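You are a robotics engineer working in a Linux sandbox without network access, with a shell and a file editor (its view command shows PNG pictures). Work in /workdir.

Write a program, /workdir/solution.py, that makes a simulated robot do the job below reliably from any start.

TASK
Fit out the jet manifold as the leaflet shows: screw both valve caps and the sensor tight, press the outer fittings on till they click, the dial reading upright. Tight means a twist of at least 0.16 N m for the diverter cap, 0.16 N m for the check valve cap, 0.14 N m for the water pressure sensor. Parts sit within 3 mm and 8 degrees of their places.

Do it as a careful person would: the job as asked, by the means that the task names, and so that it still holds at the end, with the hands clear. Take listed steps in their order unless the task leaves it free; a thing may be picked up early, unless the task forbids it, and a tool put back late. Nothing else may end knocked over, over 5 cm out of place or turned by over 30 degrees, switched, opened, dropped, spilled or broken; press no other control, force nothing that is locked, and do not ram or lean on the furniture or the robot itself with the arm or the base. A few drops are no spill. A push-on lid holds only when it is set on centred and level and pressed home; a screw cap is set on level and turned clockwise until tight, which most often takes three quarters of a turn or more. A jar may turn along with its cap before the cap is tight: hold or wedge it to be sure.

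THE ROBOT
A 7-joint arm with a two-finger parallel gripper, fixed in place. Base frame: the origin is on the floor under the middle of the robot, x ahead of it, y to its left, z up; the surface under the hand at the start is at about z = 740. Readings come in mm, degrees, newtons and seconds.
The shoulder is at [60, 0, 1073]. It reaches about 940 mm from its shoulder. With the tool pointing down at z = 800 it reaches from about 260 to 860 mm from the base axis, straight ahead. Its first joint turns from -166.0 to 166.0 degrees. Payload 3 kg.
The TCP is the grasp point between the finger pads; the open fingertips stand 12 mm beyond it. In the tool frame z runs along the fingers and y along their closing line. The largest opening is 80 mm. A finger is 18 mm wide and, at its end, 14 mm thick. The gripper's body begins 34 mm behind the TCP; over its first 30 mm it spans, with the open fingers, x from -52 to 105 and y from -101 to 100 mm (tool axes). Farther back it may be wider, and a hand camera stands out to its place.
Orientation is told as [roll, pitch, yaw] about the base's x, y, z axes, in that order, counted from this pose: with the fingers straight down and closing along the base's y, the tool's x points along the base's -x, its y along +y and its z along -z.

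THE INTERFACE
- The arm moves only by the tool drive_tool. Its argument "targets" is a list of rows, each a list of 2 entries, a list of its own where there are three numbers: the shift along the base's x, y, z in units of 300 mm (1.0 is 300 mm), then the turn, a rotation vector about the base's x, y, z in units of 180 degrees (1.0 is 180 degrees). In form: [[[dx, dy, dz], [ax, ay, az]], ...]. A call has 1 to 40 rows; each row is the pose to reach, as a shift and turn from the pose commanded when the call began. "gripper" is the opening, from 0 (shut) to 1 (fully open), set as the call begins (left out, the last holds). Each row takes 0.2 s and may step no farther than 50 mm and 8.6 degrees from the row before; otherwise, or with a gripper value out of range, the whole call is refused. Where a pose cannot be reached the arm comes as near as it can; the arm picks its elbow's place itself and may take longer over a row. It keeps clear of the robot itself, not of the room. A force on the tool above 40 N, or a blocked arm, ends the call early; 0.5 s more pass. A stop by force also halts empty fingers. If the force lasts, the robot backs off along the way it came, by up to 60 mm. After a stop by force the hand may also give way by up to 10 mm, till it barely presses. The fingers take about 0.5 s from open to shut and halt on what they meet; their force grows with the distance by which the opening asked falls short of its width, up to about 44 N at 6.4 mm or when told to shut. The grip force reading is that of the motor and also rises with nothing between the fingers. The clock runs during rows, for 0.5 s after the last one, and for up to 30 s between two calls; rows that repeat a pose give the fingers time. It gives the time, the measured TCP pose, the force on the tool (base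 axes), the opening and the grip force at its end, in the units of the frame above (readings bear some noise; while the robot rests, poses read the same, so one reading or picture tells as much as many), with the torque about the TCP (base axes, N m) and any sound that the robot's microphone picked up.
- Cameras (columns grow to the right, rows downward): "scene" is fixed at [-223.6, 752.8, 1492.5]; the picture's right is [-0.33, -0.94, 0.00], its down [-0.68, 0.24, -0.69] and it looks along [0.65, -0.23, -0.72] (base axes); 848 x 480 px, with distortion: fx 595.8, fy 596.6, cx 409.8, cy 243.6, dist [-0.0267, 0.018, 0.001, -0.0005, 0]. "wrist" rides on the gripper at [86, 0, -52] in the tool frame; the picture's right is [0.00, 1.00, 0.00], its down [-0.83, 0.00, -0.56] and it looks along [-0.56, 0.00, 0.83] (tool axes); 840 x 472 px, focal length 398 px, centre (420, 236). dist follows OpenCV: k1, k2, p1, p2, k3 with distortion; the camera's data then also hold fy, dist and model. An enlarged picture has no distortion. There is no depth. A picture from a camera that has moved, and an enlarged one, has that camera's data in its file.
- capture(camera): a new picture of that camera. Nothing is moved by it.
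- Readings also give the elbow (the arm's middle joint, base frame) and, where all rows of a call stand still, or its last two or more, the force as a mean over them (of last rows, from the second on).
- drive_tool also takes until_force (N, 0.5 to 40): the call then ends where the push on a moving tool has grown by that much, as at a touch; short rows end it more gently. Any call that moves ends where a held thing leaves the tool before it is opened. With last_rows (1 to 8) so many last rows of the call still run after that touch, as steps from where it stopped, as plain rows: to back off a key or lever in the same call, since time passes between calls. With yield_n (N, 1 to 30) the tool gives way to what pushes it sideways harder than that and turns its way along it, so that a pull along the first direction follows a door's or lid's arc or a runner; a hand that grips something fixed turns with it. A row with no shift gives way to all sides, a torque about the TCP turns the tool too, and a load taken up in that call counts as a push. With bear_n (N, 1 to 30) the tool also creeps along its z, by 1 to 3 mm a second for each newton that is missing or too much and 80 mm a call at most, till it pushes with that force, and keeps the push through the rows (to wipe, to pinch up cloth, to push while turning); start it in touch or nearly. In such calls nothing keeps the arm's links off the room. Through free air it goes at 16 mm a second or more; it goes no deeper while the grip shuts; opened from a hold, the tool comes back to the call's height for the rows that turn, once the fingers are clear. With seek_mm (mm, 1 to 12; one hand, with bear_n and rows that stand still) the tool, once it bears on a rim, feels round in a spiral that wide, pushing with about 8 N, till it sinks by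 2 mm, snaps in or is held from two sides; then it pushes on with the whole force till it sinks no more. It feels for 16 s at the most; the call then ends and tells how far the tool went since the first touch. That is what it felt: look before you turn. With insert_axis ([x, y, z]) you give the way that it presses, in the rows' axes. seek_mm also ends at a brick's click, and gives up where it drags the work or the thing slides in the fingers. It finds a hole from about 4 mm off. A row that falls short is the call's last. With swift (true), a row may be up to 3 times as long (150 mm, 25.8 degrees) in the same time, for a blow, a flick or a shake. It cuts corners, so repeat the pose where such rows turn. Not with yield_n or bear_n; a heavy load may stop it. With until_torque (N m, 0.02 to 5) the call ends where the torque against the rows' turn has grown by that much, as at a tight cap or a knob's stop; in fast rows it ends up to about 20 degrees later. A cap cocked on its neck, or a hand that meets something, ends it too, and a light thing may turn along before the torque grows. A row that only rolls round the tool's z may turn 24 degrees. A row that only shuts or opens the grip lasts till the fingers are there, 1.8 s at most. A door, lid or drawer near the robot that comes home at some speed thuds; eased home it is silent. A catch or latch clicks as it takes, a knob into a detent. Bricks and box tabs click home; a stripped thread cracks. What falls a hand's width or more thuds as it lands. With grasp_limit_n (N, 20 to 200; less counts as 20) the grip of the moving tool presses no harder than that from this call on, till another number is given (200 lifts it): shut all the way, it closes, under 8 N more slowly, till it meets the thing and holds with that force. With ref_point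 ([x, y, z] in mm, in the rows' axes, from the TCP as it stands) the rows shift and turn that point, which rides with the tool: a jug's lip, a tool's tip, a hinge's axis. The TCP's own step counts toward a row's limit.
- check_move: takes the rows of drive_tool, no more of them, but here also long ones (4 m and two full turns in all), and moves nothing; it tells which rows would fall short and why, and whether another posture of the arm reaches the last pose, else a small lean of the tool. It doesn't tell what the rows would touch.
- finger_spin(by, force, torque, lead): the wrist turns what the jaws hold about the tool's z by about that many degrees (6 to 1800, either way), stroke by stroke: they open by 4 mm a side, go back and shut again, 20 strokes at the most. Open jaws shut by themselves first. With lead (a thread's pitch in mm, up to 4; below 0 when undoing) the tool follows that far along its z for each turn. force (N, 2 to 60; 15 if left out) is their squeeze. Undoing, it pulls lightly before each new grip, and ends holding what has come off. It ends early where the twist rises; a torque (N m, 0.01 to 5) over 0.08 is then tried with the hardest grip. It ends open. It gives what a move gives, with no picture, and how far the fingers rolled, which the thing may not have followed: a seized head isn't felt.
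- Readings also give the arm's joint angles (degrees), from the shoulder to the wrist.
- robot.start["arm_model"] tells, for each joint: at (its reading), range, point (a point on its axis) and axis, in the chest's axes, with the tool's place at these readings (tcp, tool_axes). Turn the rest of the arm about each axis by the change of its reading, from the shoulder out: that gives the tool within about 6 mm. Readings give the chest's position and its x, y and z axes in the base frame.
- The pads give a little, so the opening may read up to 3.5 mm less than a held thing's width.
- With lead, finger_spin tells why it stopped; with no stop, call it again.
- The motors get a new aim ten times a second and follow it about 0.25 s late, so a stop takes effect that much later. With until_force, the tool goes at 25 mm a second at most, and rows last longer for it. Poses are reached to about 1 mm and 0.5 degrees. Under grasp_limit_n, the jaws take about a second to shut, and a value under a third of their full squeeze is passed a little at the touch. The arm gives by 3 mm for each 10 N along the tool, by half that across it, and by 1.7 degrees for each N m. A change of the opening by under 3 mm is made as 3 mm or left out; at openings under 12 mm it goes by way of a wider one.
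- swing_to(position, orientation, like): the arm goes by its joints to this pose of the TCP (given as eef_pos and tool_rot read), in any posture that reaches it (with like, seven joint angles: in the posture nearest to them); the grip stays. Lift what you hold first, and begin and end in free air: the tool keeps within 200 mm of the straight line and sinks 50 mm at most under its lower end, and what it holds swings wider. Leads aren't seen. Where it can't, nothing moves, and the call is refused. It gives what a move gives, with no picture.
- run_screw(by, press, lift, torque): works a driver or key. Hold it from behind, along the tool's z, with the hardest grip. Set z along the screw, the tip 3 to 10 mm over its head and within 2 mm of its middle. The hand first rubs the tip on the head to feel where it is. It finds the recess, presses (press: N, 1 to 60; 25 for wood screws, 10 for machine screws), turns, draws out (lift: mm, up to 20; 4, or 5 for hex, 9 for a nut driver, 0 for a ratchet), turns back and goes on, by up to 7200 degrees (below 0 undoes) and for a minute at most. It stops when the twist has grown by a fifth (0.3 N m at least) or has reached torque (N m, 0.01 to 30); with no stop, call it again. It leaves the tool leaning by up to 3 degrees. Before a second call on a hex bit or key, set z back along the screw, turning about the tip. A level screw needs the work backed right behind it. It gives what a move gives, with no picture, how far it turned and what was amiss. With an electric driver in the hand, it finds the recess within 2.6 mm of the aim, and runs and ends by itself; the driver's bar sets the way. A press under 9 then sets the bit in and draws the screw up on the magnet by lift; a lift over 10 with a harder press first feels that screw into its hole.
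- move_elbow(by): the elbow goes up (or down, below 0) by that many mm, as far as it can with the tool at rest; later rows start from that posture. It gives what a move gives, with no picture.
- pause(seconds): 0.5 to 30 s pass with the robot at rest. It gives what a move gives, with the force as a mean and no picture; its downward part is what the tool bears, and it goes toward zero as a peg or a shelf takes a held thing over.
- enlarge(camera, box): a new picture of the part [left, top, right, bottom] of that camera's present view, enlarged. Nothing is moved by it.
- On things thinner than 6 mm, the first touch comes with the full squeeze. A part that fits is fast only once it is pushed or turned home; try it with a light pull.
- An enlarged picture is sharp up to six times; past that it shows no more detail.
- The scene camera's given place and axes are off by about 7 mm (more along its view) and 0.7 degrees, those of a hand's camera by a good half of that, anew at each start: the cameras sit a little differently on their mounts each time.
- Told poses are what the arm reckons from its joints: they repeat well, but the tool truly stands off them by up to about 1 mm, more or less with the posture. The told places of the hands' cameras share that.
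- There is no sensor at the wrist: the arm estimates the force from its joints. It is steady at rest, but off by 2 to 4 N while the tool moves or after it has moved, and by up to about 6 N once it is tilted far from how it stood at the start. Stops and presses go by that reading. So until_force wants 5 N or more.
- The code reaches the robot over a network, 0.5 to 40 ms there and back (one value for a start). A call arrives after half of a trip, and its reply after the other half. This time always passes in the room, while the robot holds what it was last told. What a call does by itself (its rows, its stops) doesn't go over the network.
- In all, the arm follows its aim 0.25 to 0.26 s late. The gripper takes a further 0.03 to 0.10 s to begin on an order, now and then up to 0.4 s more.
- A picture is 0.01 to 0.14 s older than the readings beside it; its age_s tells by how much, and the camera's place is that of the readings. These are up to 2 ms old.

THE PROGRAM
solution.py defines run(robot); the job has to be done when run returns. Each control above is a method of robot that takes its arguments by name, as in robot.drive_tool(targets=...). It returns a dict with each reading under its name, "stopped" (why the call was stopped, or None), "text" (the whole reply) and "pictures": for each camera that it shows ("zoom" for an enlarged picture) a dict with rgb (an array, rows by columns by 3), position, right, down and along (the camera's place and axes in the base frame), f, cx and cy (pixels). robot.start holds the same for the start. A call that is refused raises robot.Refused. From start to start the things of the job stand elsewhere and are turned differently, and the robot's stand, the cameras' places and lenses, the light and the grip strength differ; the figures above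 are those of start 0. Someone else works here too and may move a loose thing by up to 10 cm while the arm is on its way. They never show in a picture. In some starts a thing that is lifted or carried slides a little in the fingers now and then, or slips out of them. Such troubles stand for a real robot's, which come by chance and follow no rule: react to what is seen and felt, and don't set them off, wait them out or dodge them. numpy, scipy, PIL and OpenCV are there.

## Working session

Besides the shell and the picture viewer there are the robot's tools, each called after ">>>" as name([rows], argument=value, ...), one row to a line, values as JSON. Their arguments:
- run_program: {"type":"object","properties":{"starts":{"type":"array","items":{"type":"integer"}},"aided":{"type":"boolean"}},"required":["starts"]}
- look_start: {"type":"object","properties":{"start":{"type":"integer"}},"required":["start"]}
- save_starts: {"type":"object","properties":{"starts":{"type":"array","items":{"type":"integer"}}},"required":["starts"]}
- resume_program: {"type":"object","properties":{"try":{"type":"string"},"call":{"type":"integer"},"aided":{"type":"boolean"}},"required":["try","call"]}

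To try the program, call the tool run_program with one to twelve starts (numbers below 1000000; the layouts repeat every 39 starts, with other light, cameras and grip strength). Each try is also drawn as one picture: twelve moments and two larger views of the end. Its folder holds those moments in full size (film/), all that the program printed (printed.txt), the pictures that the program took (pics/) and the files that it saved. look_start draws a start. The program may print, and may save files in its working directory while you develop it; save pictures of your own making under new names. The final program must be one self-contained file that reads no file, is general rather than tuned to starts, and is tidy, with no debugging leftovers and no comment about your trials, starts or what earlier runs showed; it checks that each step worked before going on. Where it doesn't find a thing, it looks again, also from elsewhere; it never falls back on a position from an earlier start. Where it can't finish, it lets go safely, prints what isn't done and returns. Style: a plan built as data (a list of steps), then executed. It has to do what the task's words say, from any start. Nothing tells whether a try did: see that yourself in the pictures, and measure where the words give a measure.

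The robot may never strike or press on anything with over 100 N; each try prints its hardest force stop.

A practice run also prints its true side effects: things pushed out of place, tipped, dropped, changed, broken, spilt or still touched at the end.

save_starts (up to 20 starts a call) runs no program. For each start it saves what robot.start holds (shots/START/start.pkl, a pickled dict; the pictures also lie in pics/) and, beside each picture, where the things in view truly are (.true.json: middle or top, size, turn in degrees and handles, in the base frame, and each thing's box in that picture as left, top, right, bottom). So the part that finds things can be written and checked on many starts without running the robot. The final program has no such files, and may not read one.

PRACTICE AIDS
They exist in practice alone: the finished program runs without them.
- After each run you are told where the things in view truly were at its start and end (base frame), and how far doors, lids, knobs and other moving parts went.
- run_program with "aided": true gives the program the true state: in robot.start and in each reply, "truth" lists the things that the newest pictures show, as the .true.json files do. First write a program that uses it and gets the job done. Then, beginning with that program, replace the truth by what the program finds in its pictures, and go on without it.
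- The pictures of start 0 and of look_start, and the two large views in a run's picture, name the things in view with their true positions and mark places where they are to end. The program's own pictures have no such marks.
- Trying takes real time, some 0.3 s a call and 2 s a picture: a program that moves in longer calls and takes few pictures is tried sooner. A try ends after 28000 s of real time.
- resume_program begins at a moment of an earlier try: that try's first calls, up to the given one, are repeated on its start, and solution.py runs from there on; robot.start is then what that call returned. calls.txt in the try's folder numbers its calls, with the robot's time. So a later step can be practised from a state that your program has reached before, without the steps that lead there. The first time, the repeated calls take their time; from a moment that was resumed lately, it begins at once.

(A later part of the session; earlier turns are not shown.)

```bash
cd /workdir; cat src/d_picture.py src/e_planner.py src/g_arm.py src/h_eyes.py
```

```text
# ---------------------------------------------------------------- pictures

# A colour is one or two shades. A shade: its hue (red less green, blue less green) and its log
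# brightness beside the table's, then how far these spread along the hue, across it, in brightness.
GLARE = (.001, -.008, .60, .008, .007, .22)
COLOURS = {
    "table": [(-.051, -.040, -.10, .008, .006, .35)],
    "navy": [(-.066, .053, -.40, .015, .009, .27)],
    "wood": [(.090, -.105, -.05, .018, .011, .30)],
    "white": [(.004, -.028, .05, .010, .007, .40), GLARE],
    "cream": [(.006, -.036, .25, .009, .008, .28), GLARE],
    "grey": [(-.014, .003, -.08, .006, .006, .12), (-.026, -.011, -.55, .010, .007, .20)],
    "black": [(-.007, -.001, -.68, .007, .007, .17), (-.028, -.020, -1.2, .016, .008, .22)],
    "chrome": [(-.008, -.006, .10, .008, .008, .30), GLARE],
    "wire": [(-.025, -.025, -.20, .030, .022, .90)],
    "brass": [(.060, -.185, -.45, .035, .022, .40)],
    "yellow": [(.039, -.310, -.05, .055, .012, .35)],
    "orange": [(.185, -.205, -.15, .050, .022, .33)],
    "red": [(.345, .018, -.35, .065, .014, .35)],
    "green": [(-.250, -.163, -.45, .055, .010, .28)],
    "sky": [(-.160, .095, .10, .025, .010, .25)],
}


def likeness(shades, colour):
    """From 0 to 1, how well shades go with a colour; wire also has to look finely striped."""
    nearest = np.inf
    for red, blue, light, along, across, spread in COLOURS[colour]:
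        c, s = unit(np.array([red, blue]))
        off = (shades[..., :3] - np.float32([red, blue, light])) @ np.float32(
            [[c / along, -s / across, 0], [s / along, c / across, 0], [0, 0, 1 / spread]])
        nearest = np.minimum(nearest, np.einsum("...i,...i", off, off))
    striped = np.clip(shades[..., 3] / .14 - .5, 0, 1) if colour == "wire" else 1
    return striped / (1 + np.square(nearest / 9))


def table_colour(rgb):
    """The table's colour in a picture, or None where too little of the table shows."""
    pixels = cv2.blur(rgb, (3, 3)).reshape(-1, 3)[::7] + 1.
    hue = np.log(pixels[:, ::2] / pixels[:, 1:2])
    green = ((hue.sum(1) < -.14) & (hue < [-.04, .02]).all(1) & (hue > [-.45, -.35]).all(1)
             & (pixels[:, 1] > 50))
    if green.any():
        green &= (abs(hue - np.median(hue[green], 0)) < .05).all(1)
    return np.median(pixels[green], 0) if green.mean() > .03 else None


def shades_of(rgb, table):
    """Each pixel's hue, its log brightness beside that of the table near it, and its stripes."""
    scaled = cv2.GaussianBlur(np.float32(rgb * ([.84, 1, .88] / table)), (0, 0), .6)
    glare = (rgb > (225, 248, 205)).all(2)
    scaled[glare] = scaled[glare, 1:2]
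    total = scaled.sum(2) + .3
    light, disc = np.log(total / 3), cv2.getStructuringElement(cv2.MORPH_ELLIPSE, (9, 9))
    stripes = sum(cv2.morphologyEx(light, way, disc) for way in (cv2.MORPH_TOPHAT, cv2.MORPH_BLACKHAT))
    for way in (cv2.MORPH_CLOSE, cv2.MORPH_OPEN):
        stripes = cv2.morphologyEx(stripes, way, disc)
    shades = np.dstack([(scaled[..., 0] - scaled[..., 1]) / total,
                        (scaled[..., 2] - scaled[..., 1]) / total, light, stripes])
    green = np.float32(likeness(shades[::8, ::8], "table") > .6)
    near, weight = (cv2.GaussianBlur(layer, (0, 0), 6) for layer in (light[::8, ::8] * green, green))
    shades[..., 2] -= cv2.resize(near / (weight + .03), rgb.shape[1::-1])
    return shades


class Picture:
    """A picture without distortion, its colours told against the table's."""

    def __init__(self, data, table):
        self.told = pose(data["position"], np.stack([data["right"], data["down"], data["along"]], 1))
        self.focal, self.centre = data["f"], np.array([data["cx"], data["cy"]]) - .5
        rgb = data["rgb"]
        if "dist" in data:
            lens = np.array([[self.focal, 0, self.centre[0]], [0, self.focal, self.centre[1]], Z])
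            real = lens.copy()
            real[1, 1] = data["fy"]
            rgb = cv2.undistort(rgb, real, np.array(data["dist"]), None, lens)
        self.size = np.array(rgb.shape[1::-1])
        self.table = table_colour(rgb)
        if self.table is None:
            self.table = table
        self.shades = shades_of(rgb, self.table)
        self.camera = self.told
        self.open = np.ones(rgb.shape[:2], np.uint8)     # where the hand is not in the way

    def project(self, points, camera=None):
        camera = self.camera if camera is None else camera
        local = (points - camera[:3, 3]) @ camera[:3, :3]
        return self.centre + self.focal * local[..., :2] / np.maximum(local[..., 2:], 10)

    def outline(self, corners):
        """Pixels that span a convex thing, as far as it lies before the camera."""
        depths = (corners - self.camera[:3, 3]) @ self.camera[:3, 2:3] - 11
        seen = depths[:, 0] > 0
        near, far = corners[seen, None], corners[~seen]
        cuts = near + (far - near) * depths[seen, None] / (depths[seen, None] - depths[~seen])
        return self.project(np.vstack([corners[seen], cuts.reshape(-1, 3)]))

    def distance(self, points):
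        return np.linalg.norm(points - self.camera[:3, 3], axis=-1)

    def shows(self, pixels):
        cells = np.int32(np.clip(pixels + .5, 0, self.size - 1))
        inside = ((pixels >= 0) & (pixels <= self.size - 1)).all(-1)
        return inside & (self.open[cells[..., 1], cells[..., 0]] > 0)

    def sample(self, pixels):
        """Shades at pixels (n, m, 2)."""
        return cv2.remap(self.shades, np.float32(pixels), None, cv2.INTER_LINEAR,
                         borderMode=cv2.BORDER_REPLICATE)


def fill(canvas, pixels, value):
    if len(pixels):
        hull = cv2.convexHull(np.int32(pixels * 16 + .5))
        cv2.fillConvexPoly(canvas, hull, value, cv2.LINE_8, 4)


# ---------------------------------------------------------------- choosing how to hold and move

# A hold: the tool's pose, that pose in the part's frame once the pads have shut, the part's
# width there, the opening to come with, the posture to look from, and the cost of it all.
Holds = namedtuple("Holds", "tool grasp width opening joints cost")
Move = namedtuple("Move", "pick grasp width opening pick_joints goal place_joints cost")
LOOK_BACK = 70      # how far the hand stands back along its fingers for a close look


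def square_holds(part, height):
    """Tool poses that close square across a part's axis, all round it and at all slants."""
    if lies(part.pose):
        level = heading_of(np.cross(Z, part.pose[:3, 2]) @ part.pose[:3, :3]) - 90
        angles = grid(level + grid((0, 180), range(-24, 25, 8)).sum(1), range(-180, 180, 3))
    else:
        angles = grid(range(0, 360, 45 if part.kind is HANDWHEEL else 10), range(-180, 180, 6))
    rots = about(Z, angles[:, 0]) @ about(Y, angles[:, 1]) @ DOWN
    return part.pose @ pose(Z * height - rots[:, :, 2] * PAD, rots)


def skew_holds(part, count=12000):
    """Tool poses that close on a part aslant, or on its ends; good enough to shift it."""
    length = part.kind.length
    low, high = (8, length - 8) if lies(part.pose) else part.kind.grips[0][0] + np.array([-1, 1])
    *angles, height, aside = np.random.uniform((0, -50, -24, low, -4), (360, 50, 24, high, 4),
                                               (count, 5)).T
    rots = about(Z, angles[0]) @ about(Y, angles[1]) @ about(X, angles[2]) @ DOWN
    tools = pose(carry(part.pose, np.outer(height, Z)), rots) @ pose(np.outer(aside, X) - Z * PAD)
    skew = abs(rots[:, :, 1] @ part.pose[:3, 2])
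    return tools[(skew < .72) | (skew > .95) & (abs(height - length / 2) < 4)]


def shut_on(part, tools):
    """The grasps that come of shutting the pads, which turn the part into line with them."""
    local = inverse(tools) @ part.pose
    axis, foot = local[:, :3, 2], local[:, :3, 3]
    endwise = abs(axis[:, 1:2]) > .8
    lined = unit(axis * np.where(endwise, Y, X + Z))
    height = np.where(endwise, part.kind.length / 2, ((Z * PAD - foot) * axis).sum(1, keepdims=True))
    swing = np.cross(axis, lined)
    rots = turn(np.degrees(swing / np.sinc(np.arcsin(np.linalg.norm(swing, axis=1)) / np.pi)[:, None]))
    return inverse(pose((foot + axis * height) * (X + Z) - lined * height, rots @ local[:, :3, :3]))


def spans(tools, points, edge=0):
    """How wide pads, grown by edge, must open round these points; 100 where the palm is in the way."""
    x, y, z = np.moveaxis(carry(inverse(tools), points), 2, 0)
    return 2 * np.where((z < -31) & (x > -55), 50, abs(y) * (abs(x) < 9 + edge) * (z < TIP + edge)).max(1)


def holds_on(part, heights, skew):
    """Tool poses, grasps, widths, openings and costs of the holds that the room allows."""
    families = [(square_holds(part, height), 2 * (radius + slack), k + price)
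                for k, (height, radius) in enumerate(part.kind.grips)
                for slack, price in ((8, 0), (4, 1))]
    if skew:
        families += [(skew_holds(part), opening, 4) for opening in (28, 36, 46, 60, 80)]
    skin = part.kind.skin[::5]
    points = carry(part.pose, skin)
    floor, found = points[:, 2].min(), []
    for tool, opening, price in families:
        tool = tool[lean_of(tool) > 129]
        up = unit(Z - tool[:, :3, 1] * tool[:, 2:3, 1])
        lift = np.maximum(floor + 2.2 - carry(tool, fingers(opening))[..., 2].min(1), 0)
        tool[:, :3, 3] += up * (lift / up[:, 2])[:, None]
        fits = (lift < 5.5) & (abs(opening - 15 - spans(tool, points)) < 8.5)
        tool, lift = tool[fits], lift[fits]
        askew = tool[:, :3, 1] @ part.pose[:3, 2]
        cost = (price + lift / 5 + ((180 - lean_of(tool)) / 35) ** 2 + (tool[:, 2, 1] * 4) ** 2
                + 12 * askew ** 2 * (1 - askew ** 2))
        for back, share in ((0, 1), (20, .1), (45, .1), (LOOK_BACK, .1)):
            free = np.isfinite(cost)
            cost[free] += share * heights.risk(tool[free] @ pose(-Z * back), opening)
        free = np.isfinite(cost)
        grasp = shut_on(part, tool[free])
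        inner, outer = (spans(grasp, skin, edge) for edge in (-2, 2))
        found.append((tool[free], grasp, inner.round(), np.full(free.sum(), opening),
                      cost[free] + np.minimum(outer - inner, 4)))
    return map(np.concatenate, zip(*found))


def cheapest(costs, traits):
    """Of each set of choices whose traits round alike, the cheapest; in the order of their cost."""
    order = np.argsort(costs)
    keys = np.rint(traits[order]) @ np.pi ** np.arange(traits.shape[1])
    return order[np.sort(np.unique(keys, return_index=True)[1])]


class Planner:
    def __init__(self, arm):
        self.arm, self.kinematics = arm, arm.kinematics

    def postures(self, tools, heights, seed=None):
        """Postures for these tool poses, and what they cost; infinite where there is none."""
        joints, reached = self.kinematics.inverse(self.arm.frame @ tools, seed)
        links = carry(inverse(self.arm.frame), self.kinematics.links(joints))
        spare = np.minimum(joints - self.kinematics.low, self.kinematics.high - joints)
        cost = (np.maximum(1 - spare / 25, 0).sum(1) + np.maximum(1 - joints[:, 5] / 15, 0) / 2
                + np.maximum(1 - joints[:, 3] / 50, 0) * 3)
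        return joints, np.where(reached & (heights.room(links) >= 10), cost, np.inf)

    def strokes(self, tools, aways, heights):
        """Postures at aways, from which the arm can go straight to tools; and their cost."""
        joints, cost = self.postures(tools, heights)
        away_joints, away_cost = self.postures(aways, heights, joints)
        smooth = abs(away_joints - joints).max(1) < 45
        return away_joints, np.where(smooth, (cost + away_cost) / 2, np.inf)

    def picks(self, part, heights, skew, hand=None):
        """The best holds of all sorts that the arm can reach, or None."""
        tools, grasps, widths, openings, cost = holds_on(part, heights, skew)
        if not len(cost):
            return None
        if hand is not None:
            apart = turn_of(tools[:, :3, :3] @ hand[:3, :3].T)
            cost += np.minimum(np.linalg.norm(apart, axis=1) / 10, 1.5)
        best = cheapest(cost, np.c_[tools[:, :3, ::2].reshape(-1, 6) * 14, widths])[:1000]
        joints, effort = self.strokes(tools[best], tools[best] @ pose(-Z * LOOK_BACK), heights)
        free = np.isfinite(effort)
        best = best[free]
        return Holds(tools[best], grasps[best], widths[best], openings[best], joints[free],
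                     cost[best] + effort[free]) if len(best) else None

    def move(self, holds, goals, prices, rise, heights):
        """The cheapest pair of a hold and a goal that is come to from rise above it, or None."""
        hold, goal = np.nonzero((holds.grasp[:, :3, 2] @ goals[:, 2, :3].T < -.37) & (prices < np.inf))
        tools = goals[goal] @ holds.grasp[hold]
        cost = holds.cost[hold] + prices[goal] + ((180 - lean_of(tools)) / 35) ** 2
        keep = cheapest(cost, np.c_[tools[:, :3, ::2].reshape(-1, 6) * 10, goals[goal, :3, 3],
                                    holds.width[hold] / 3])[:6000]
        for width in np.unique(holds.width):
            some = keep[holds.width[hold[keep]] == width]
            cost[some] += heights.risk(tools[some], width + 7)
        keep = keep[np.argsort(cost[keep])]
        keep = keep[np.isfinite(cost[keep])]
        for start in range(0, min(len(keep), 1000), 200):
            some = keep[start:start + 200]
            joints, effort = self.strokes(tools[some], raised(tools[some], rise), heights)
            best = np.argmin(cost[some] + effort)
            if np.isfinite(effort[best]):
                k = some[best]
                return Move(*(column[hold[k]] for column in holds[:5]), goals[goal[k]],
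                            joints[best], cost[k] + effort[best])
        return None
# ---------------------------------------------------------------- driving the arm

class Mishap(Exception):
    """Something went otherwise than planned; what was being done may be tried anew."""


class Arm:
    """The robot's controls, with poses told in the manifold's frame."""

    def __init__(self, robot):
        self.robot, self.kinematics, self.frame = robot, Kinematics(robot.start), pose()
        self.heard = ""
        self.note(robot.start)
        self.aim = self.measured
        self.load = np.zeros((0, 3))        # points on what is held, in the tool's frame

    def note(self, reply):
        rot = Rotation.from_euler("xyz", reply["tool_rot"], degrees=True).as_matrix()
        self.measured = pose(reply["eef_pos"], rot @ DOWN)
        self.joints, self.width = np.array(reply["joint angles"]), reply["grip_width"]
        self.force = np.array(reply.get("mean force", reply["wrist_force"]))
        self.twist = reply["ft_torque"][2]
        self.stopped = reply["stopped"]
        self.heard += str(reply.get("heard", ""))

    @property
    def tool(self):
        return inverse(self.frame) @ self.measured

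    @property
    def target(self):
        return inverse(self.frame) @ self.aim

    def drive(self, goal, step=40, hold=0, opening=None, **options):
        """Go straight to a pose, by steps of so many mm; tell whether nothing stopped the arm."""
        goal = self.frame @ goal
        shift, spin = (goal - self.aim)[:3, 3], turn_of(goal[:3, :3] @ self.aim[:3, :3].T)
        count = math.ceil(max(np.linalg.norm(shift) / step, np.linalg.norm(spin) / 8, 1))
        count = min(count, 40 - hold)
        shares = np.minimum(np.arange(1, count + hold + 1) / count, 1)
        if opening is not None:
            options["gripper"] = float(min(opening / 80, 1))
        self.note(self.robot.drive_tool(targets=[
            [(shift * share / 300).tolist(), (spin * share / 180).tolist()] for share in shares],
            **options))
        self.aim = self.measured if self.stopped else goal
        return not self.stopped

    def go(self, goal, **options):
        """Go straight through free air, and make sure of arriving."""
        if not self.drive(goal, **options) or gap(self.tool, goal) > 4:
            raise Mishap(self.stopped or "the arm fell short")

    def grip(self, opening, **options):
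        self.drive(self.target, opening=opening, hold=1, **options)

    def swing(self, goal, joints):
        goal = self.frame @ goal
        angles = Rotation.from_matrix(goal[:3, :3] @ DOWN).as_euler("xyz", degrees=True)
        try:
            self.note(self.robot.swing_to(position=goal[:3, 3].tolist(), like=joints.tolist(),
                                          orientation=angles.tolist()))
        except self.robot.Refused as refusal:
            raise Mishap(str(refusal)) from None
        arrived = not self.stopped and gap(self.measured, goal) < 4
        self.aim = goal if arrived else self.measured
        if not arrived:
            raise Mishap(self.stopped or "the arm fell short")

    def clear(self, postures, heights):
        """Whether hand, load and links keep off the room as the joints go through postures."""
        joints = np.vstack([np.linspace(a, b, 25) for a, b in zip(postures, postures[1:])])
        local = inverse(self.frame)
        hand = carry(local @ self.kinematics.forward(joints)[2],
                     np.vstack([fingers(self.width), PALM, self.load]))
        links = carry(local, self.kinematics.links(joints))
        return min(heights.room(hand - Z * 8).min(), heights.room(links).min()) >= 10

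    def travel(self, goal, joints, heights):
        """Rise as far as need be, swing over and sink to a pose."""
        ends, seeds, route = np.stack([self.tool, goal]), np.stack([self.joints, joints]), None
        for height in (0, 140, 170, 200, 240, 290, 350):
            tops = raised(ends, np.maximum(height - ends[:, 2, 3], 0))
            postures, reached = self.kinematics.inverse(self.frame @ tops, seeds)
            if reached.all() or route is None:
                route = tops, postures
                if self.clear(postures, heights):
                    break
        tops, postures = route
        if gap(tops[0], self.tool) > 1:
            self.go(tops[0])
        self.swing(tops[1], postures[1])
        if gap(tops[1], goal) > 1:
            self.go(goal)
# ---------------------------------------------------------------- looking

# The views of a survey: the point looked at, the heading and dip of the gaze, the distance.
SURVEY = (((88, 0, 40), 90, 70, 380), ((20, 40, 30), 25, 62, 330), ((-20, -180, 0), 90, 80, 350),
          ((260, -180, 0), 90, 80, 350), ((170, 40, 30), 155, 62, 330),
          ((260, 110, 0), 90, 72, 330), ((-30, 110, 0), 90, 72, 330))
CLOSE_VIEWS = (((70, 0, 72), 0, 56, 190), ((105, 0, 72), 90, 56, 190),
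               ((140, 0, 72), 180, 56, 190), ((105, 0, 72), 270, 56, 190))


class Eyes:
    """Takes pictures with the hand's camera and tells their places in the manifold's frame."""

    def __init__(self, arm, planner):
        self.arm, self.planner = arm, planner
        pictures = arm.robot.start["pictures"]
        self.scene = Picture(pictures["scene"], np.array([146., 178, 164]))
        first = Picture(pictures["wrist"], self.scene.table)
        self.table, self.seat = first.table, inverse(arm.measured) @ first.told
        self.mount = pose()

    def place(self, picture):
        picture.camera = inverse(self.arm.frame) @ picture.told @ self.mount
        return picture

    def shoot(self):
        self.arm.note(self.arm.robot.pause(seconds=.5))
        picture = Picture(self.arm.robot.capture(camera="wrist")["pictures"]["wrist"], self.table)
        self.table = picture.table
        for finger in np.split(fingers(self.arm.width), 2):
            padded = (finger[:, None] + grid(*[(-1.5, 1.5)] * 3)).reshape(-1, 3)
            fill(picture.open, picture.project(padded, self.seat @ self.mount), 0)
        return self.place(picture)

    def view(self, point, heading, dip, distance):
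        """The tool's pose from which its camera gazes at a point."""
        rot = about(Z, heading) @ about(Y, dip - 56) @ DOWN
        return pose(point - rot @ (self.seat[:3, 2] * distance + self.seat[:3, 3]), rot)

    def look(self, point, heading, dip, distance, heights):
        """A picture from the view that is nearest to the one asked and that the arm can reach."""
        changes = grid(range(-60, 61, 15), (0, -8, -16, 10), (0, 40, -40))
        tools = np.stack([self.view(np.array(point, float), *change + (heading, dip, distance))
                          for change in changes])
        joints, cost = self.planner.postures(tools, heights)
        cost += np.linalg.norm(changes / (25, 8, 40), axis=1) + 3 * heights.risk(tools, 80)
        if not np.isfinite(cost.min()):
            raise Mishap("no view can be reached")
        self.arm.travel(tools[cost.argmin()], joints[cost.argmin()], heights)
        return self.shoot()
```

```bash
cd /workdir; cat src/f_locate.py src/i_find.py
```

```text
# ---------------------------------------------------------------- finding the manifold

# The edges of its bores: x, y, height, radius.
BORES = ((0, 0, 70.8, 20.85), (64, 0, 70.8, 14.87), *((x, 0, 70.8, 9.82) for x in PORTS))
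TABLE_HEIGHT = 740


def descend(cost, start, steps, rounds=7):
    """A low point of cost near start, by steps along each axis that halve as they fail."""
    best, steps = np.array(start, float), np.diag(np.array(steps, float))
    lowest = cost(best)
    for _ in range(rounds):
        for _ in range(12):
            before = lowest
            for step in steps:
                for trial in (best + step, best - step):
                    value = cost(trial)
                    if value < lowest:
                        best, lowest = trial, value
                        break
            if lowest == before:
                break
        steps /= 2
    return best, lowest


def sight_manifold(picture):
    """The manifold's rough pose in the base frame, and how well the picture shows it there."""
    shrink, middle = 4, pose([88, 0, 0])
    layers = {"table": block((-78, 254), (-96, 96), (0, 0), None).corners, "navy": PLATE.corners,
              "white": np.vstack([s.corners[::3] for s in PIPE])}
    like = {colour: cv2.resize(likeness(picture.shades, colour), None, fx=1 / shrink,
                               fy=1 / shrink, interpolation=cv2.INTER_AREA) for colour in layers}

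    def placed(guess):
        return pose([*guess[:2], TABLE_HEIGHT], about(Z, guess[2])) @ inverse(middle)

    def cost(guess):
        labels, frame = np.zeros(like["navy"].shape, np.uint8), placed(guess)
        for label, corners in enumerate(layers.values(), 1):
            pixels = picture.project(carry(frame, corners), picture.told)
            fill(labels, (pixels + .5) / shrink - .5, label)
        return -picture.shows(pixels).mean() * np.prod([
            cv2.mean(like[colour], np.uint8(labels == label))[0]
            for label, colour in enumerate(layers, 1)])

    places = grid(range(-1000, 1000, 25), range(-1000, 1000, 25), [TABLE_HEIGHT + 8])
    pixels = picture.project(places, picture.told)
    keep = picture.shows(pixels) & (abs(np.hypot(*places.T[:2]) - 675) < 325)
    if not keep.any():
        return None, 0
    near = np.prod([cv2.GaussianBlur(like[colour], (0, 0), blur * 1000 / max(
        picture.told[2, 3] - TABLE_HEIGHT, 500)) for colour, blur in zip(layers, (8, 4, 2.5))], 0)
    columns, rows = np.int32(pixels[keep] / shrink).T
    guesses = [(*place[:2], heading_of(place) - 90 + off) for off in range(-60, 61, 12)
               for place in places[keep][np.argsort(-near[rows, columns])[:400]]]
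    best, lowest = descend(cost, min(guesses, key=cost), (12, 12, 4), 4)
    return placed(best), -lowest


def bores_in(picture, bores, reach):
    """How far from where they should be, within reach (mm), some bores are seen; how clearly."""
    inner, outer = (picture.project(np.vstack([circle(radius + off, height, 40) + [x, y, 0]
                                               for x, y, height, radius in bores]))
                    for off in (-.7, .7))
    step = reach * picture.focal / picture.distance(np.mean(bores, 0)[:3]) / 24
    shift = np.zeros(2)
    for count in (24, 4, 4):
        shifts = shift + grid(*[range(-count, count + 1)] * 2) * step
        dark, light = (picture.sample(ring + shifts[:, None])[..., 2] for ring in (inner, outer))
        contrast = np.clip(light - dark, -.1, .4).mean(1)
        shift, step = shifts[contrast.argmax()], step / 3.5
    return shift, contrast.max() * picture.shows(outer).all()


def calibrate(pictures, frame):
    """From the bores in several pictures of the hand's camera: the manifold's pose, how that
    camera sits off its told place, and the misfit in pixels."""
    def unpack(values):
        return (frame @ pose(values[6:9], about(Z, values[9])),
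                pose(values[:3], turn(values[3:6])))

    def misfit(values):
        manifold, mount = unpack(values)
        return np.concatenate([
            *(picture.project(carry(manifold, [bore[:3]])[0], picture.told @ mount) - pixel
              for picture, bore, pixel in seen),
            values[:3] / 20, values[3:6] / 2, values[8:9] * 2])

    values = np.zeros(10)
    for reach in (25, 6, 2, 1):
        manifold, mount = unpack(values)
        seen = []
        for picture in pictures:
            picture.camera = inverse(manifold) @ picture.told @ mount
            for bores in [BORES] if reach > 10 else [[bore] for bore in BORES]:
                shift, contrast = bores_in(picture, bores, reach)
                seen += [(picture, bore, picture.project(np.array(bore[:3])) + shift)
                         for bore in bores if contrast > .05]
        if len(seen) < 12:
            return frame, pose(), np.inf
        fit = least_squares(misfit, values, loss="soft_l1", f_scale=.5, x_scale="jac")
        values = fit.x
    return *unpack(values), np.percentile(abs(fit.fun[:-7]), 80)




def sight_leaflet(pictures):
    """Where the leaflet's foot is and how it is turned, from the edges of its white margin."""
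    rim = np.array([*((x, 0, 0) for x in range(-210, 211, 10)),
                    *((x, z * .69, z) for x in (-212.5, 212.5) for z in range(5, 100, 5))])
    outward = np.where(rim[:, 2:] > 0, np.sign(rim) * X, -Y)
    inward = np.where(rim[:, 2:] > 0, -outward, (0, .6, .8))
    greens = [likeness(picture.shades, "table") for picture in pictures]

    def contrast(guesses):
        frames = pose(guesses * (1, 1, 0), about(Z, guesses[:, 2]))
        total = 0
        for picture, green in zip(pictures, greens):
            pixels = [picture.project(carry(frames, rim + way * 4)) for way in (outward, inward)]
            outer, inner = (cv2.remap(green, np.float32(p), None, cv2.INTER_LINEAR) for p in pixels)
            total += ((outer - inner) * picture.shows(pixels[0]) * picture.shows(pixels[1])).mean(1)
        return total / len(pictures)

    guesses = grid(range(0, 181, 6), range(145, 211, 4), np.arange(-6, 6.1, 1.5))
    near = guesses[contrast(guesses).argmax()] + grid(range(-6, 7), range(-5, 6), (-1, -.5, 0, .5, 1))
    scores = contrast(near)
    return near[scores > .95 * scores.max()].mean(0), scores.max()
# ---------------------------------------------------------------- finding the parts

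# What else a known surface may pass for, in its shade or its gloss.
PASSES_FOR = {"white": ("cream",), "brass": ("black",)}


def hides(solid, place, camera):
    """Whether a solid would stand before a thing at that place, where the two overlap."""
    nearest = (np.clip(place, solid.corners.min(0), solid.corners.max(0)) * .9
               + solid.corners.mean(0) * .1)
    return (camera - nearest) @ (nearest - place) > 0


def contour(kind, eye):
    """Points on the edges of a part that show from eye, and points a little farther along them."""
    pairs = []
    for (low, _, start), (high, _, end) in (s.corners[[0, -24]] for s in kind.solids if s.colour):
        for ring in (circle(low, start, int(2.5 * low)), circle(high, end, int(2.5 * high))):
            pairs.append((ring, ring + np.cross(Z, ring) / 50))
        line = np.linspace([low, 0, start], [high, 0, end], int(end - start) // 2 + 2)
        aside = np.degrees(np.arccos(min(low / np.hypot(*eye[:2]), 1)))
        for rot in about(Z, heading_of(eye) + np.array([-aside, aside])):
            pairs.append((line[1:-1] @ rot.T, line[2:] @ rot.T))
    points, nexts = map(np.vstack, zip(*pairs))
    rays = points[:, None] + unit(eye - points)[:, None] * np.arange(1.5, 60, 1.5)[:, None]
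    shows = (np.hypot(rays[..., 0], rays[..., 1]) > kind.radius(rays[..., 2]) - .1).all(1)
    return points[shows], nexts[shows]


class Patch:
    """The piece of a picture round a place, with what is known to stand there."""

    def __init__(self, picture, place, reach, known):
        self.picture, self.gains = picture, {}
        self.scale = picture.focal / max((place - picture.camera[:3, 3]) @ picture.camera[:3, 2], 50)
        span = picture.project(place + grid(*[(-reach, reach)] * 3) * .8)
        self.corner, end = (np.int32(np.clip(p, 0, picture.size)) for p in (span.min(0), span.max(0)))
        box = np.s_[self.corner[1]:end[1], self.corner[0]:end[0]]
        self.shades = picture.shades[box]
        self.seen, self.explained = (np.zeros(self.shades.shape[:2], np.float32) for _ in range(2))
        if not self.seen.size:
            return
        colours, labels = [None, *COLOURS], np.zeros(self.seen.shape, np.uint8)
        known = sorted(known, key=lambda solid: -picture.distance(solid.corners.mean(0)))
        for solid in (TABLE, PLATE, LABEL, STAND, *known):
            fill(labels, picture.outline(solid.corners) - self.corner, colours.index(solid.colour))
        self.bare = picture.open[box].copy()
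        for solid in known:
            if hides(solid, place, picture.camera[:3, 3]):
                fill(self.bare, picture.outline(solid.corners) - self.corner, 0)
        self.seen[(labels > 0) & (self.bare > 0)] = 1
        for label in np.unique(labels[labels > 0]):
            where = cv2.dilate(np.uint8(labels == label), np.ones((3, 3))) > 0
            for colour in (colours[label], *PASSES_FOR.get(colours[label], ())):
                self.explained[where] = np.maximum(self.explained[where],
                                                   likeness(self.shades[where], colour))

    def sees(self, points):
        pixels = np.float32(self.picture.project(points.reshape(1, -1, 3)) - self.corner)
        return cv2.remap(self.bare, pixels, None, cv2.INTER_NEAREST).reshape(points.shape[:-1]) > 0

    def sight(self, place):
        """How much of the close surroundings of a place is seen."""
        return self.seen.size and self.sees(place + grid(*[(-10, 0, 10)] * 3)).mean()

    def gain(self, colour):
        """How much better each pixel goes with a colour than with what is known to be there."""
        if colour not in self.gains:
            rival = .35 if colour == "wire" else np.maximum(self.explained, .35)
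            gain = self.seen * (likeness(self.shades, colour) - rival if colour else 0)
            self.gains[colour] = gain.clip(0) if colour == "chrome" else gain
        return self.gains[colour]

    def outline(self, kind, frame):
        """For each pixel, which of a part's solids shows there, counted from 1."""
        labels = np.zeros(self.seen.shape, np.uint8)
        level = (self.picture.camera - frame)[:3, 3] @ frame[:3, 2]
        for k in np.argsort(-abs(kind.levels - level)):
            pixels = self.picture.project(carry(frame, kind.solids[k].corners))
            fill(labels, pixels - self.corner, int(k) + 1)
        return labels

    def weigh(self, kind, frame):
        """The gain over a part's outline, and how much of that outline is seen; in mm²."""
        labels = self.outline(kind, frame)
        gain = sum(self.gain(s.colour)[labels == k].sum() for k, s in enumerate(kind.solids, 1))
        return np.array([gain, self.seen[labels > 0].sum()]) / self.scale ** 2

    def edges(self, kind, frame, reach):
        """For points on a part's edges: how far off (mm) an edge is seen within about reach, how
        plainly, and how that would change as the part shifts, or turns about its middle."""
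        eye = carry(inverse(frame), self.picture.camera[None, :3, 3])[0]
        points, nexts = (carry(frame, some) for some in contour(kind, eye))
        pixels = self.picture.project(points)
        across = unit(self.picture.project(nexts) - pixels)[:, ::-1] * (1, -1)
        steps = np.arange(-2 * reach * self.scale - 2, 2 * reach * self.scale + 2.1, .5)
        shades = self.picture.sample(pixels[:, None] + across[:, None] * steps[:, None])[..., :3]
        change = np.linalg.norm((shades[:, 4:] - shades[:, :-4]) / (.025, .025, .25), axis=2)
        peak = change >= np.maximum(np.roll(change, 1, 1), np.roll(change, -1, 1))
        offs = steps[2:-2] / self.scale
        plain = peak * change / (change + .7) * np.exp(-np.square(offs / reach) / 2)
        pull = np.stack([((self.picture.project(points + way) - pixels) * across).sum(1)
                         for way in np.eye(3)], 1) / self.scale
        arms = np.radians(points - carry(frame, [kind.heart]))
        return np.c_[offs[plain.argmax(1)], plain.max(1), pull, np.cross(arms, pull)][self.sees(points)]


class Evidence:
    """What the pictures that show a place best tell about a part near it."""

    def __init__(self, pictures, kind, place, known, slack=14, count=5):
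        near = [p for p in pictures if p.shows(p.project(place + grid(*[(-9, 9)] * 3))).any()]
        patches = [Patch(p, place, kind.reach + slack, known) for p in near]
        patches.sort(key=lambda patch: -patch.sight(place) * patch.scale)
        self.kind, self.patches = kind, [p for p in patches[:count] if p.sight(place) > .1]

    def weigh(self, frame):
        return sum((patch.weigh(self.kind, frame) for patch in self.patches), np.zeros(2))

    def score(self, frame):
        """The area that a part at this pose explains, by the picture."""
        return self.weigh(frame)[0] / max(len(self.patches), 1)

    def fit(self, frame):
        """The gain by the area: 0.65 where all goes with the part, below 0 where little does."""
        gain, area = self.weigh(frame)
        return gain / (area + 50)

    def shifted(self, frame, motion):
        """A pose after a motion: a shift, and a turn about the part's middle."""
        middle = pose(carry(frame, [self.kind.heart])[0])
        return middle @ pose(motion[:3], turn(motion[3:])) @ inverse(middle) @ frame

    def adjust(self, frame, motions, rounds=4):
        """The pose near a given one that fits the colours seen."""
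        amounts, _ = descend(lambda amounts: -self.score(self.shifted(frame, amounts @ motions)),
                             np.zeros(len(motions)), np.ones(len(motions)), rounds)
        return self.shifted(frame, amounts @ motions)

    def slide(self, frame, by=4, rounds=4):
        """The best pose near a given one, as the part slides on what it rests on."""
        motions = np.diag([by, by, 0, 0, 0, 3. * by])[[0, 1, 5] if lies(frame) else [0, 1]]
        return self.adjust(frame, motions, rounds)

    def trace(self, frame, motions):
        """The pose near a given one that fits the edges seen, and how plainly they are seen.
        Each of the motions is as much as is to be expected of its sort."""
        amounts, now, plain = np.zeros(len(motions)), frame, np.zeros(1)
        for reach in (3, 2, 1.4, 1, .7, .7) if self.patches else ():
            edges = np.vstack([patch.edges(self.kind, now, reach) for patch in self.patches])
            offs, plain, slope = edges[:, 0], edges[:, 1], edges[:, 2:] @ motions.T
            offs = offs + slope @ amounts
            for _ in range(4):
                weights = plain ** 2 / (1 + np.square((offs - slope @ amounts) / reach * 2)) ** 2
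                amounts = np.linalg.solve(slope.T * weights @ slope + np.eye(len(motions)),
                                          slope.T * weights @ offs)
            now = self.shifted(frame, amounts @ motions)
        return now, plain.sum() / (len(plain) + 5)

    def settle(self, place):
        """The best resting pose near a place; unusual rests are tried where the usual fits ill."""
        best = []
        for lean in self.kind.rests:
            middle = place
            for by in (5, 2):
                frames = [resting(self.kind, *middle[:2], heading, lean)
                          for heading in range(0, 360, 20 if lean % 180 else 360)]
                frame = self.slide(max(frames, key=self.score), by, 2)
                middle = Part(self.kind, frame).middle
            best.append((self.score(frame) * (.93 if best else 1), frame))
            if self.fit(frame) > .45:
                break
        return max(best, key=lambda pair: pair[0])[1]

    def sharpen(self, frame):
        """A resting pose made exact by the edges, a lying part being tried either way round."""
        if not lies(frame):
            return self.trace(frame, np.diag([3, 3, .2, 0, 0, 0])[:3])
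        other = self.slide(rested(self.kind, self.shifted(frame, np.r_[0, 0, 0, 0, 0, 180])), 3, 3)
        return max((self.trace(guess, np.diag([3, 3, .4, 2, 2, 8])) for guess in (frame, other)),
                   key=lambda found: found[1] + self.fit(found[0]) / 2)

    def spin(self, frame):
        """The pose turned round its axis as the part's mark shows, and how plainly it shows."""
        mark, period = self.kind.mark, 360 // self.kind.folds
        spun = pose(rot=about(Z, range(360)))
        points = carry(spun, mark.on)
        normals = Z if mark.on[0, 2] > self.kind.length - 3 else unit(points * (1, 1, 0))
        sums = np.zeros((2, 360))
        for patch in self.patches:
            picture = patch.picture
            eye = carry(inverse(frame), picture.camera[None, :3, 3])[0]
            weights = np.maximum((unit(eye - points) * normals).sum(2) - .25, 0) * patch.scale
            weights *= patch.sees(carry(frame @ spun, mark.on))
            on, off = (picture.sample(picture.project(carry(frame @ spun, some)))[..., mark.channel]
                       for some in (mark.on, mark.off))
            sums += (weights * np.sqrt(abs(on - off))).mean(1), weights.mean(1)
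        total, weight = gaussian_filter1d(sums.reshape(2, -1, period).sum(1), 2, mode="wrap")
        profile = (total - weight * total.sum() / (weight.sum() + 1e-6)) / np.sqrt(weight + .1)
        return frame @ spun[profile.argmax()], profile.max()


def likely_places(pictures, kinds, known):
    """For each kind, the places where the pictures together show most of its colours."""
    places = grid(range(-196, 480, 4), range(-412, 240, 4)).reshape(169, -1, 2)
    sums = {kind: np.zeros((2, *places.shape[:2]), np.float32) for kind in kinds}
    for picture in pictures:
        free = picture.open.copy()
        for solid in known:
            fill(free, picture.outline(solid.corners), 0)
        shades, free = picture.shades[::2, ::2], free[::2, ::2]
        floor = np.max([likeness(shades, c) for c in ("table", "navy", "wood")], 0)
        for kind in kinds:
            colours = {s.colour for s in kind.solids} - {"black", "brass", None}
            like = np.max([likeness(shades, c) for c in colours or {"black"}], 0)
            gain = (like - floor * (kind is not SPRING)).clip(-.1) * free
            layers = cv2.GaussianBlur(np.dstack([gain, np.float32(free)]), (0, 0), 2.5)
            height = kind.heart[2] if kind.rests[0] == 0 else 13
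            pixels = picture.project(np.dstack([places, np.full(places.shape[:2], height)]))
            sums[kind] += np.moveaxis(cv2.remap(layers, np.float32(pixels / 2), None,
                                                cv2.INTER_LINEAR), 2, 0)
    leads = {}
    for kind, (gain, weight) in sums.items():
        mean = cv2.GaussianBlur(gain / (weight + 1), (0, 0), 1.5)
        peaks = (mean == cv2.dilate(mean, np.ones((9, 9)))) & (mean > .04)
        leads[kind] = places[peaks][np.argsort(-mean[peaks])[:8]]
    return leads


def find_parts(pictures, wanted, known):
    """Parts of the wanted kinds, the plainest first, each hiding or explaining what it covers."""
    def judged(kind, place, frame=None):
        evidence = Evidence(pictures, kind, place, known)
        part = Part(kind, evidence.settle(place) if frame is None else frame)
        return evidence.score(part.pose), evidence, part

    wanted, known, found = list(wanted), list(known), []
    leads = [judged(kind, np.array([*place, 15]))
             for kind, places in likely_places(pictures, set(wanted), known).items()
             for place in places]
    while leads := [lead for lead in leads if lead[2].kind in wanted and lead[0] > 20]:
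        leads.sort(key=lambda lead: lead[0])
        _, evidence, part = leads.pop()
        part.pose, plain = evidence.sharpen(part.pose)
        if plain < .27 or evidence.fit(part.pose) < .1:
            continue
        if part.kind.mark:
            part.pose, _ = evidence.spin(part.pose)
        found.append(part)
        wanted.remove(part.kind)
        known += part.solids
        leads = [judged(other.kind, other.middle, other.pose)
                 if np.linalg.norm(other.middle - part.middle) < part.kind.reach + other.kind.reach
                 else (score, view, other) for score, view, other in leads if other.kind in wanted]
    return found
```

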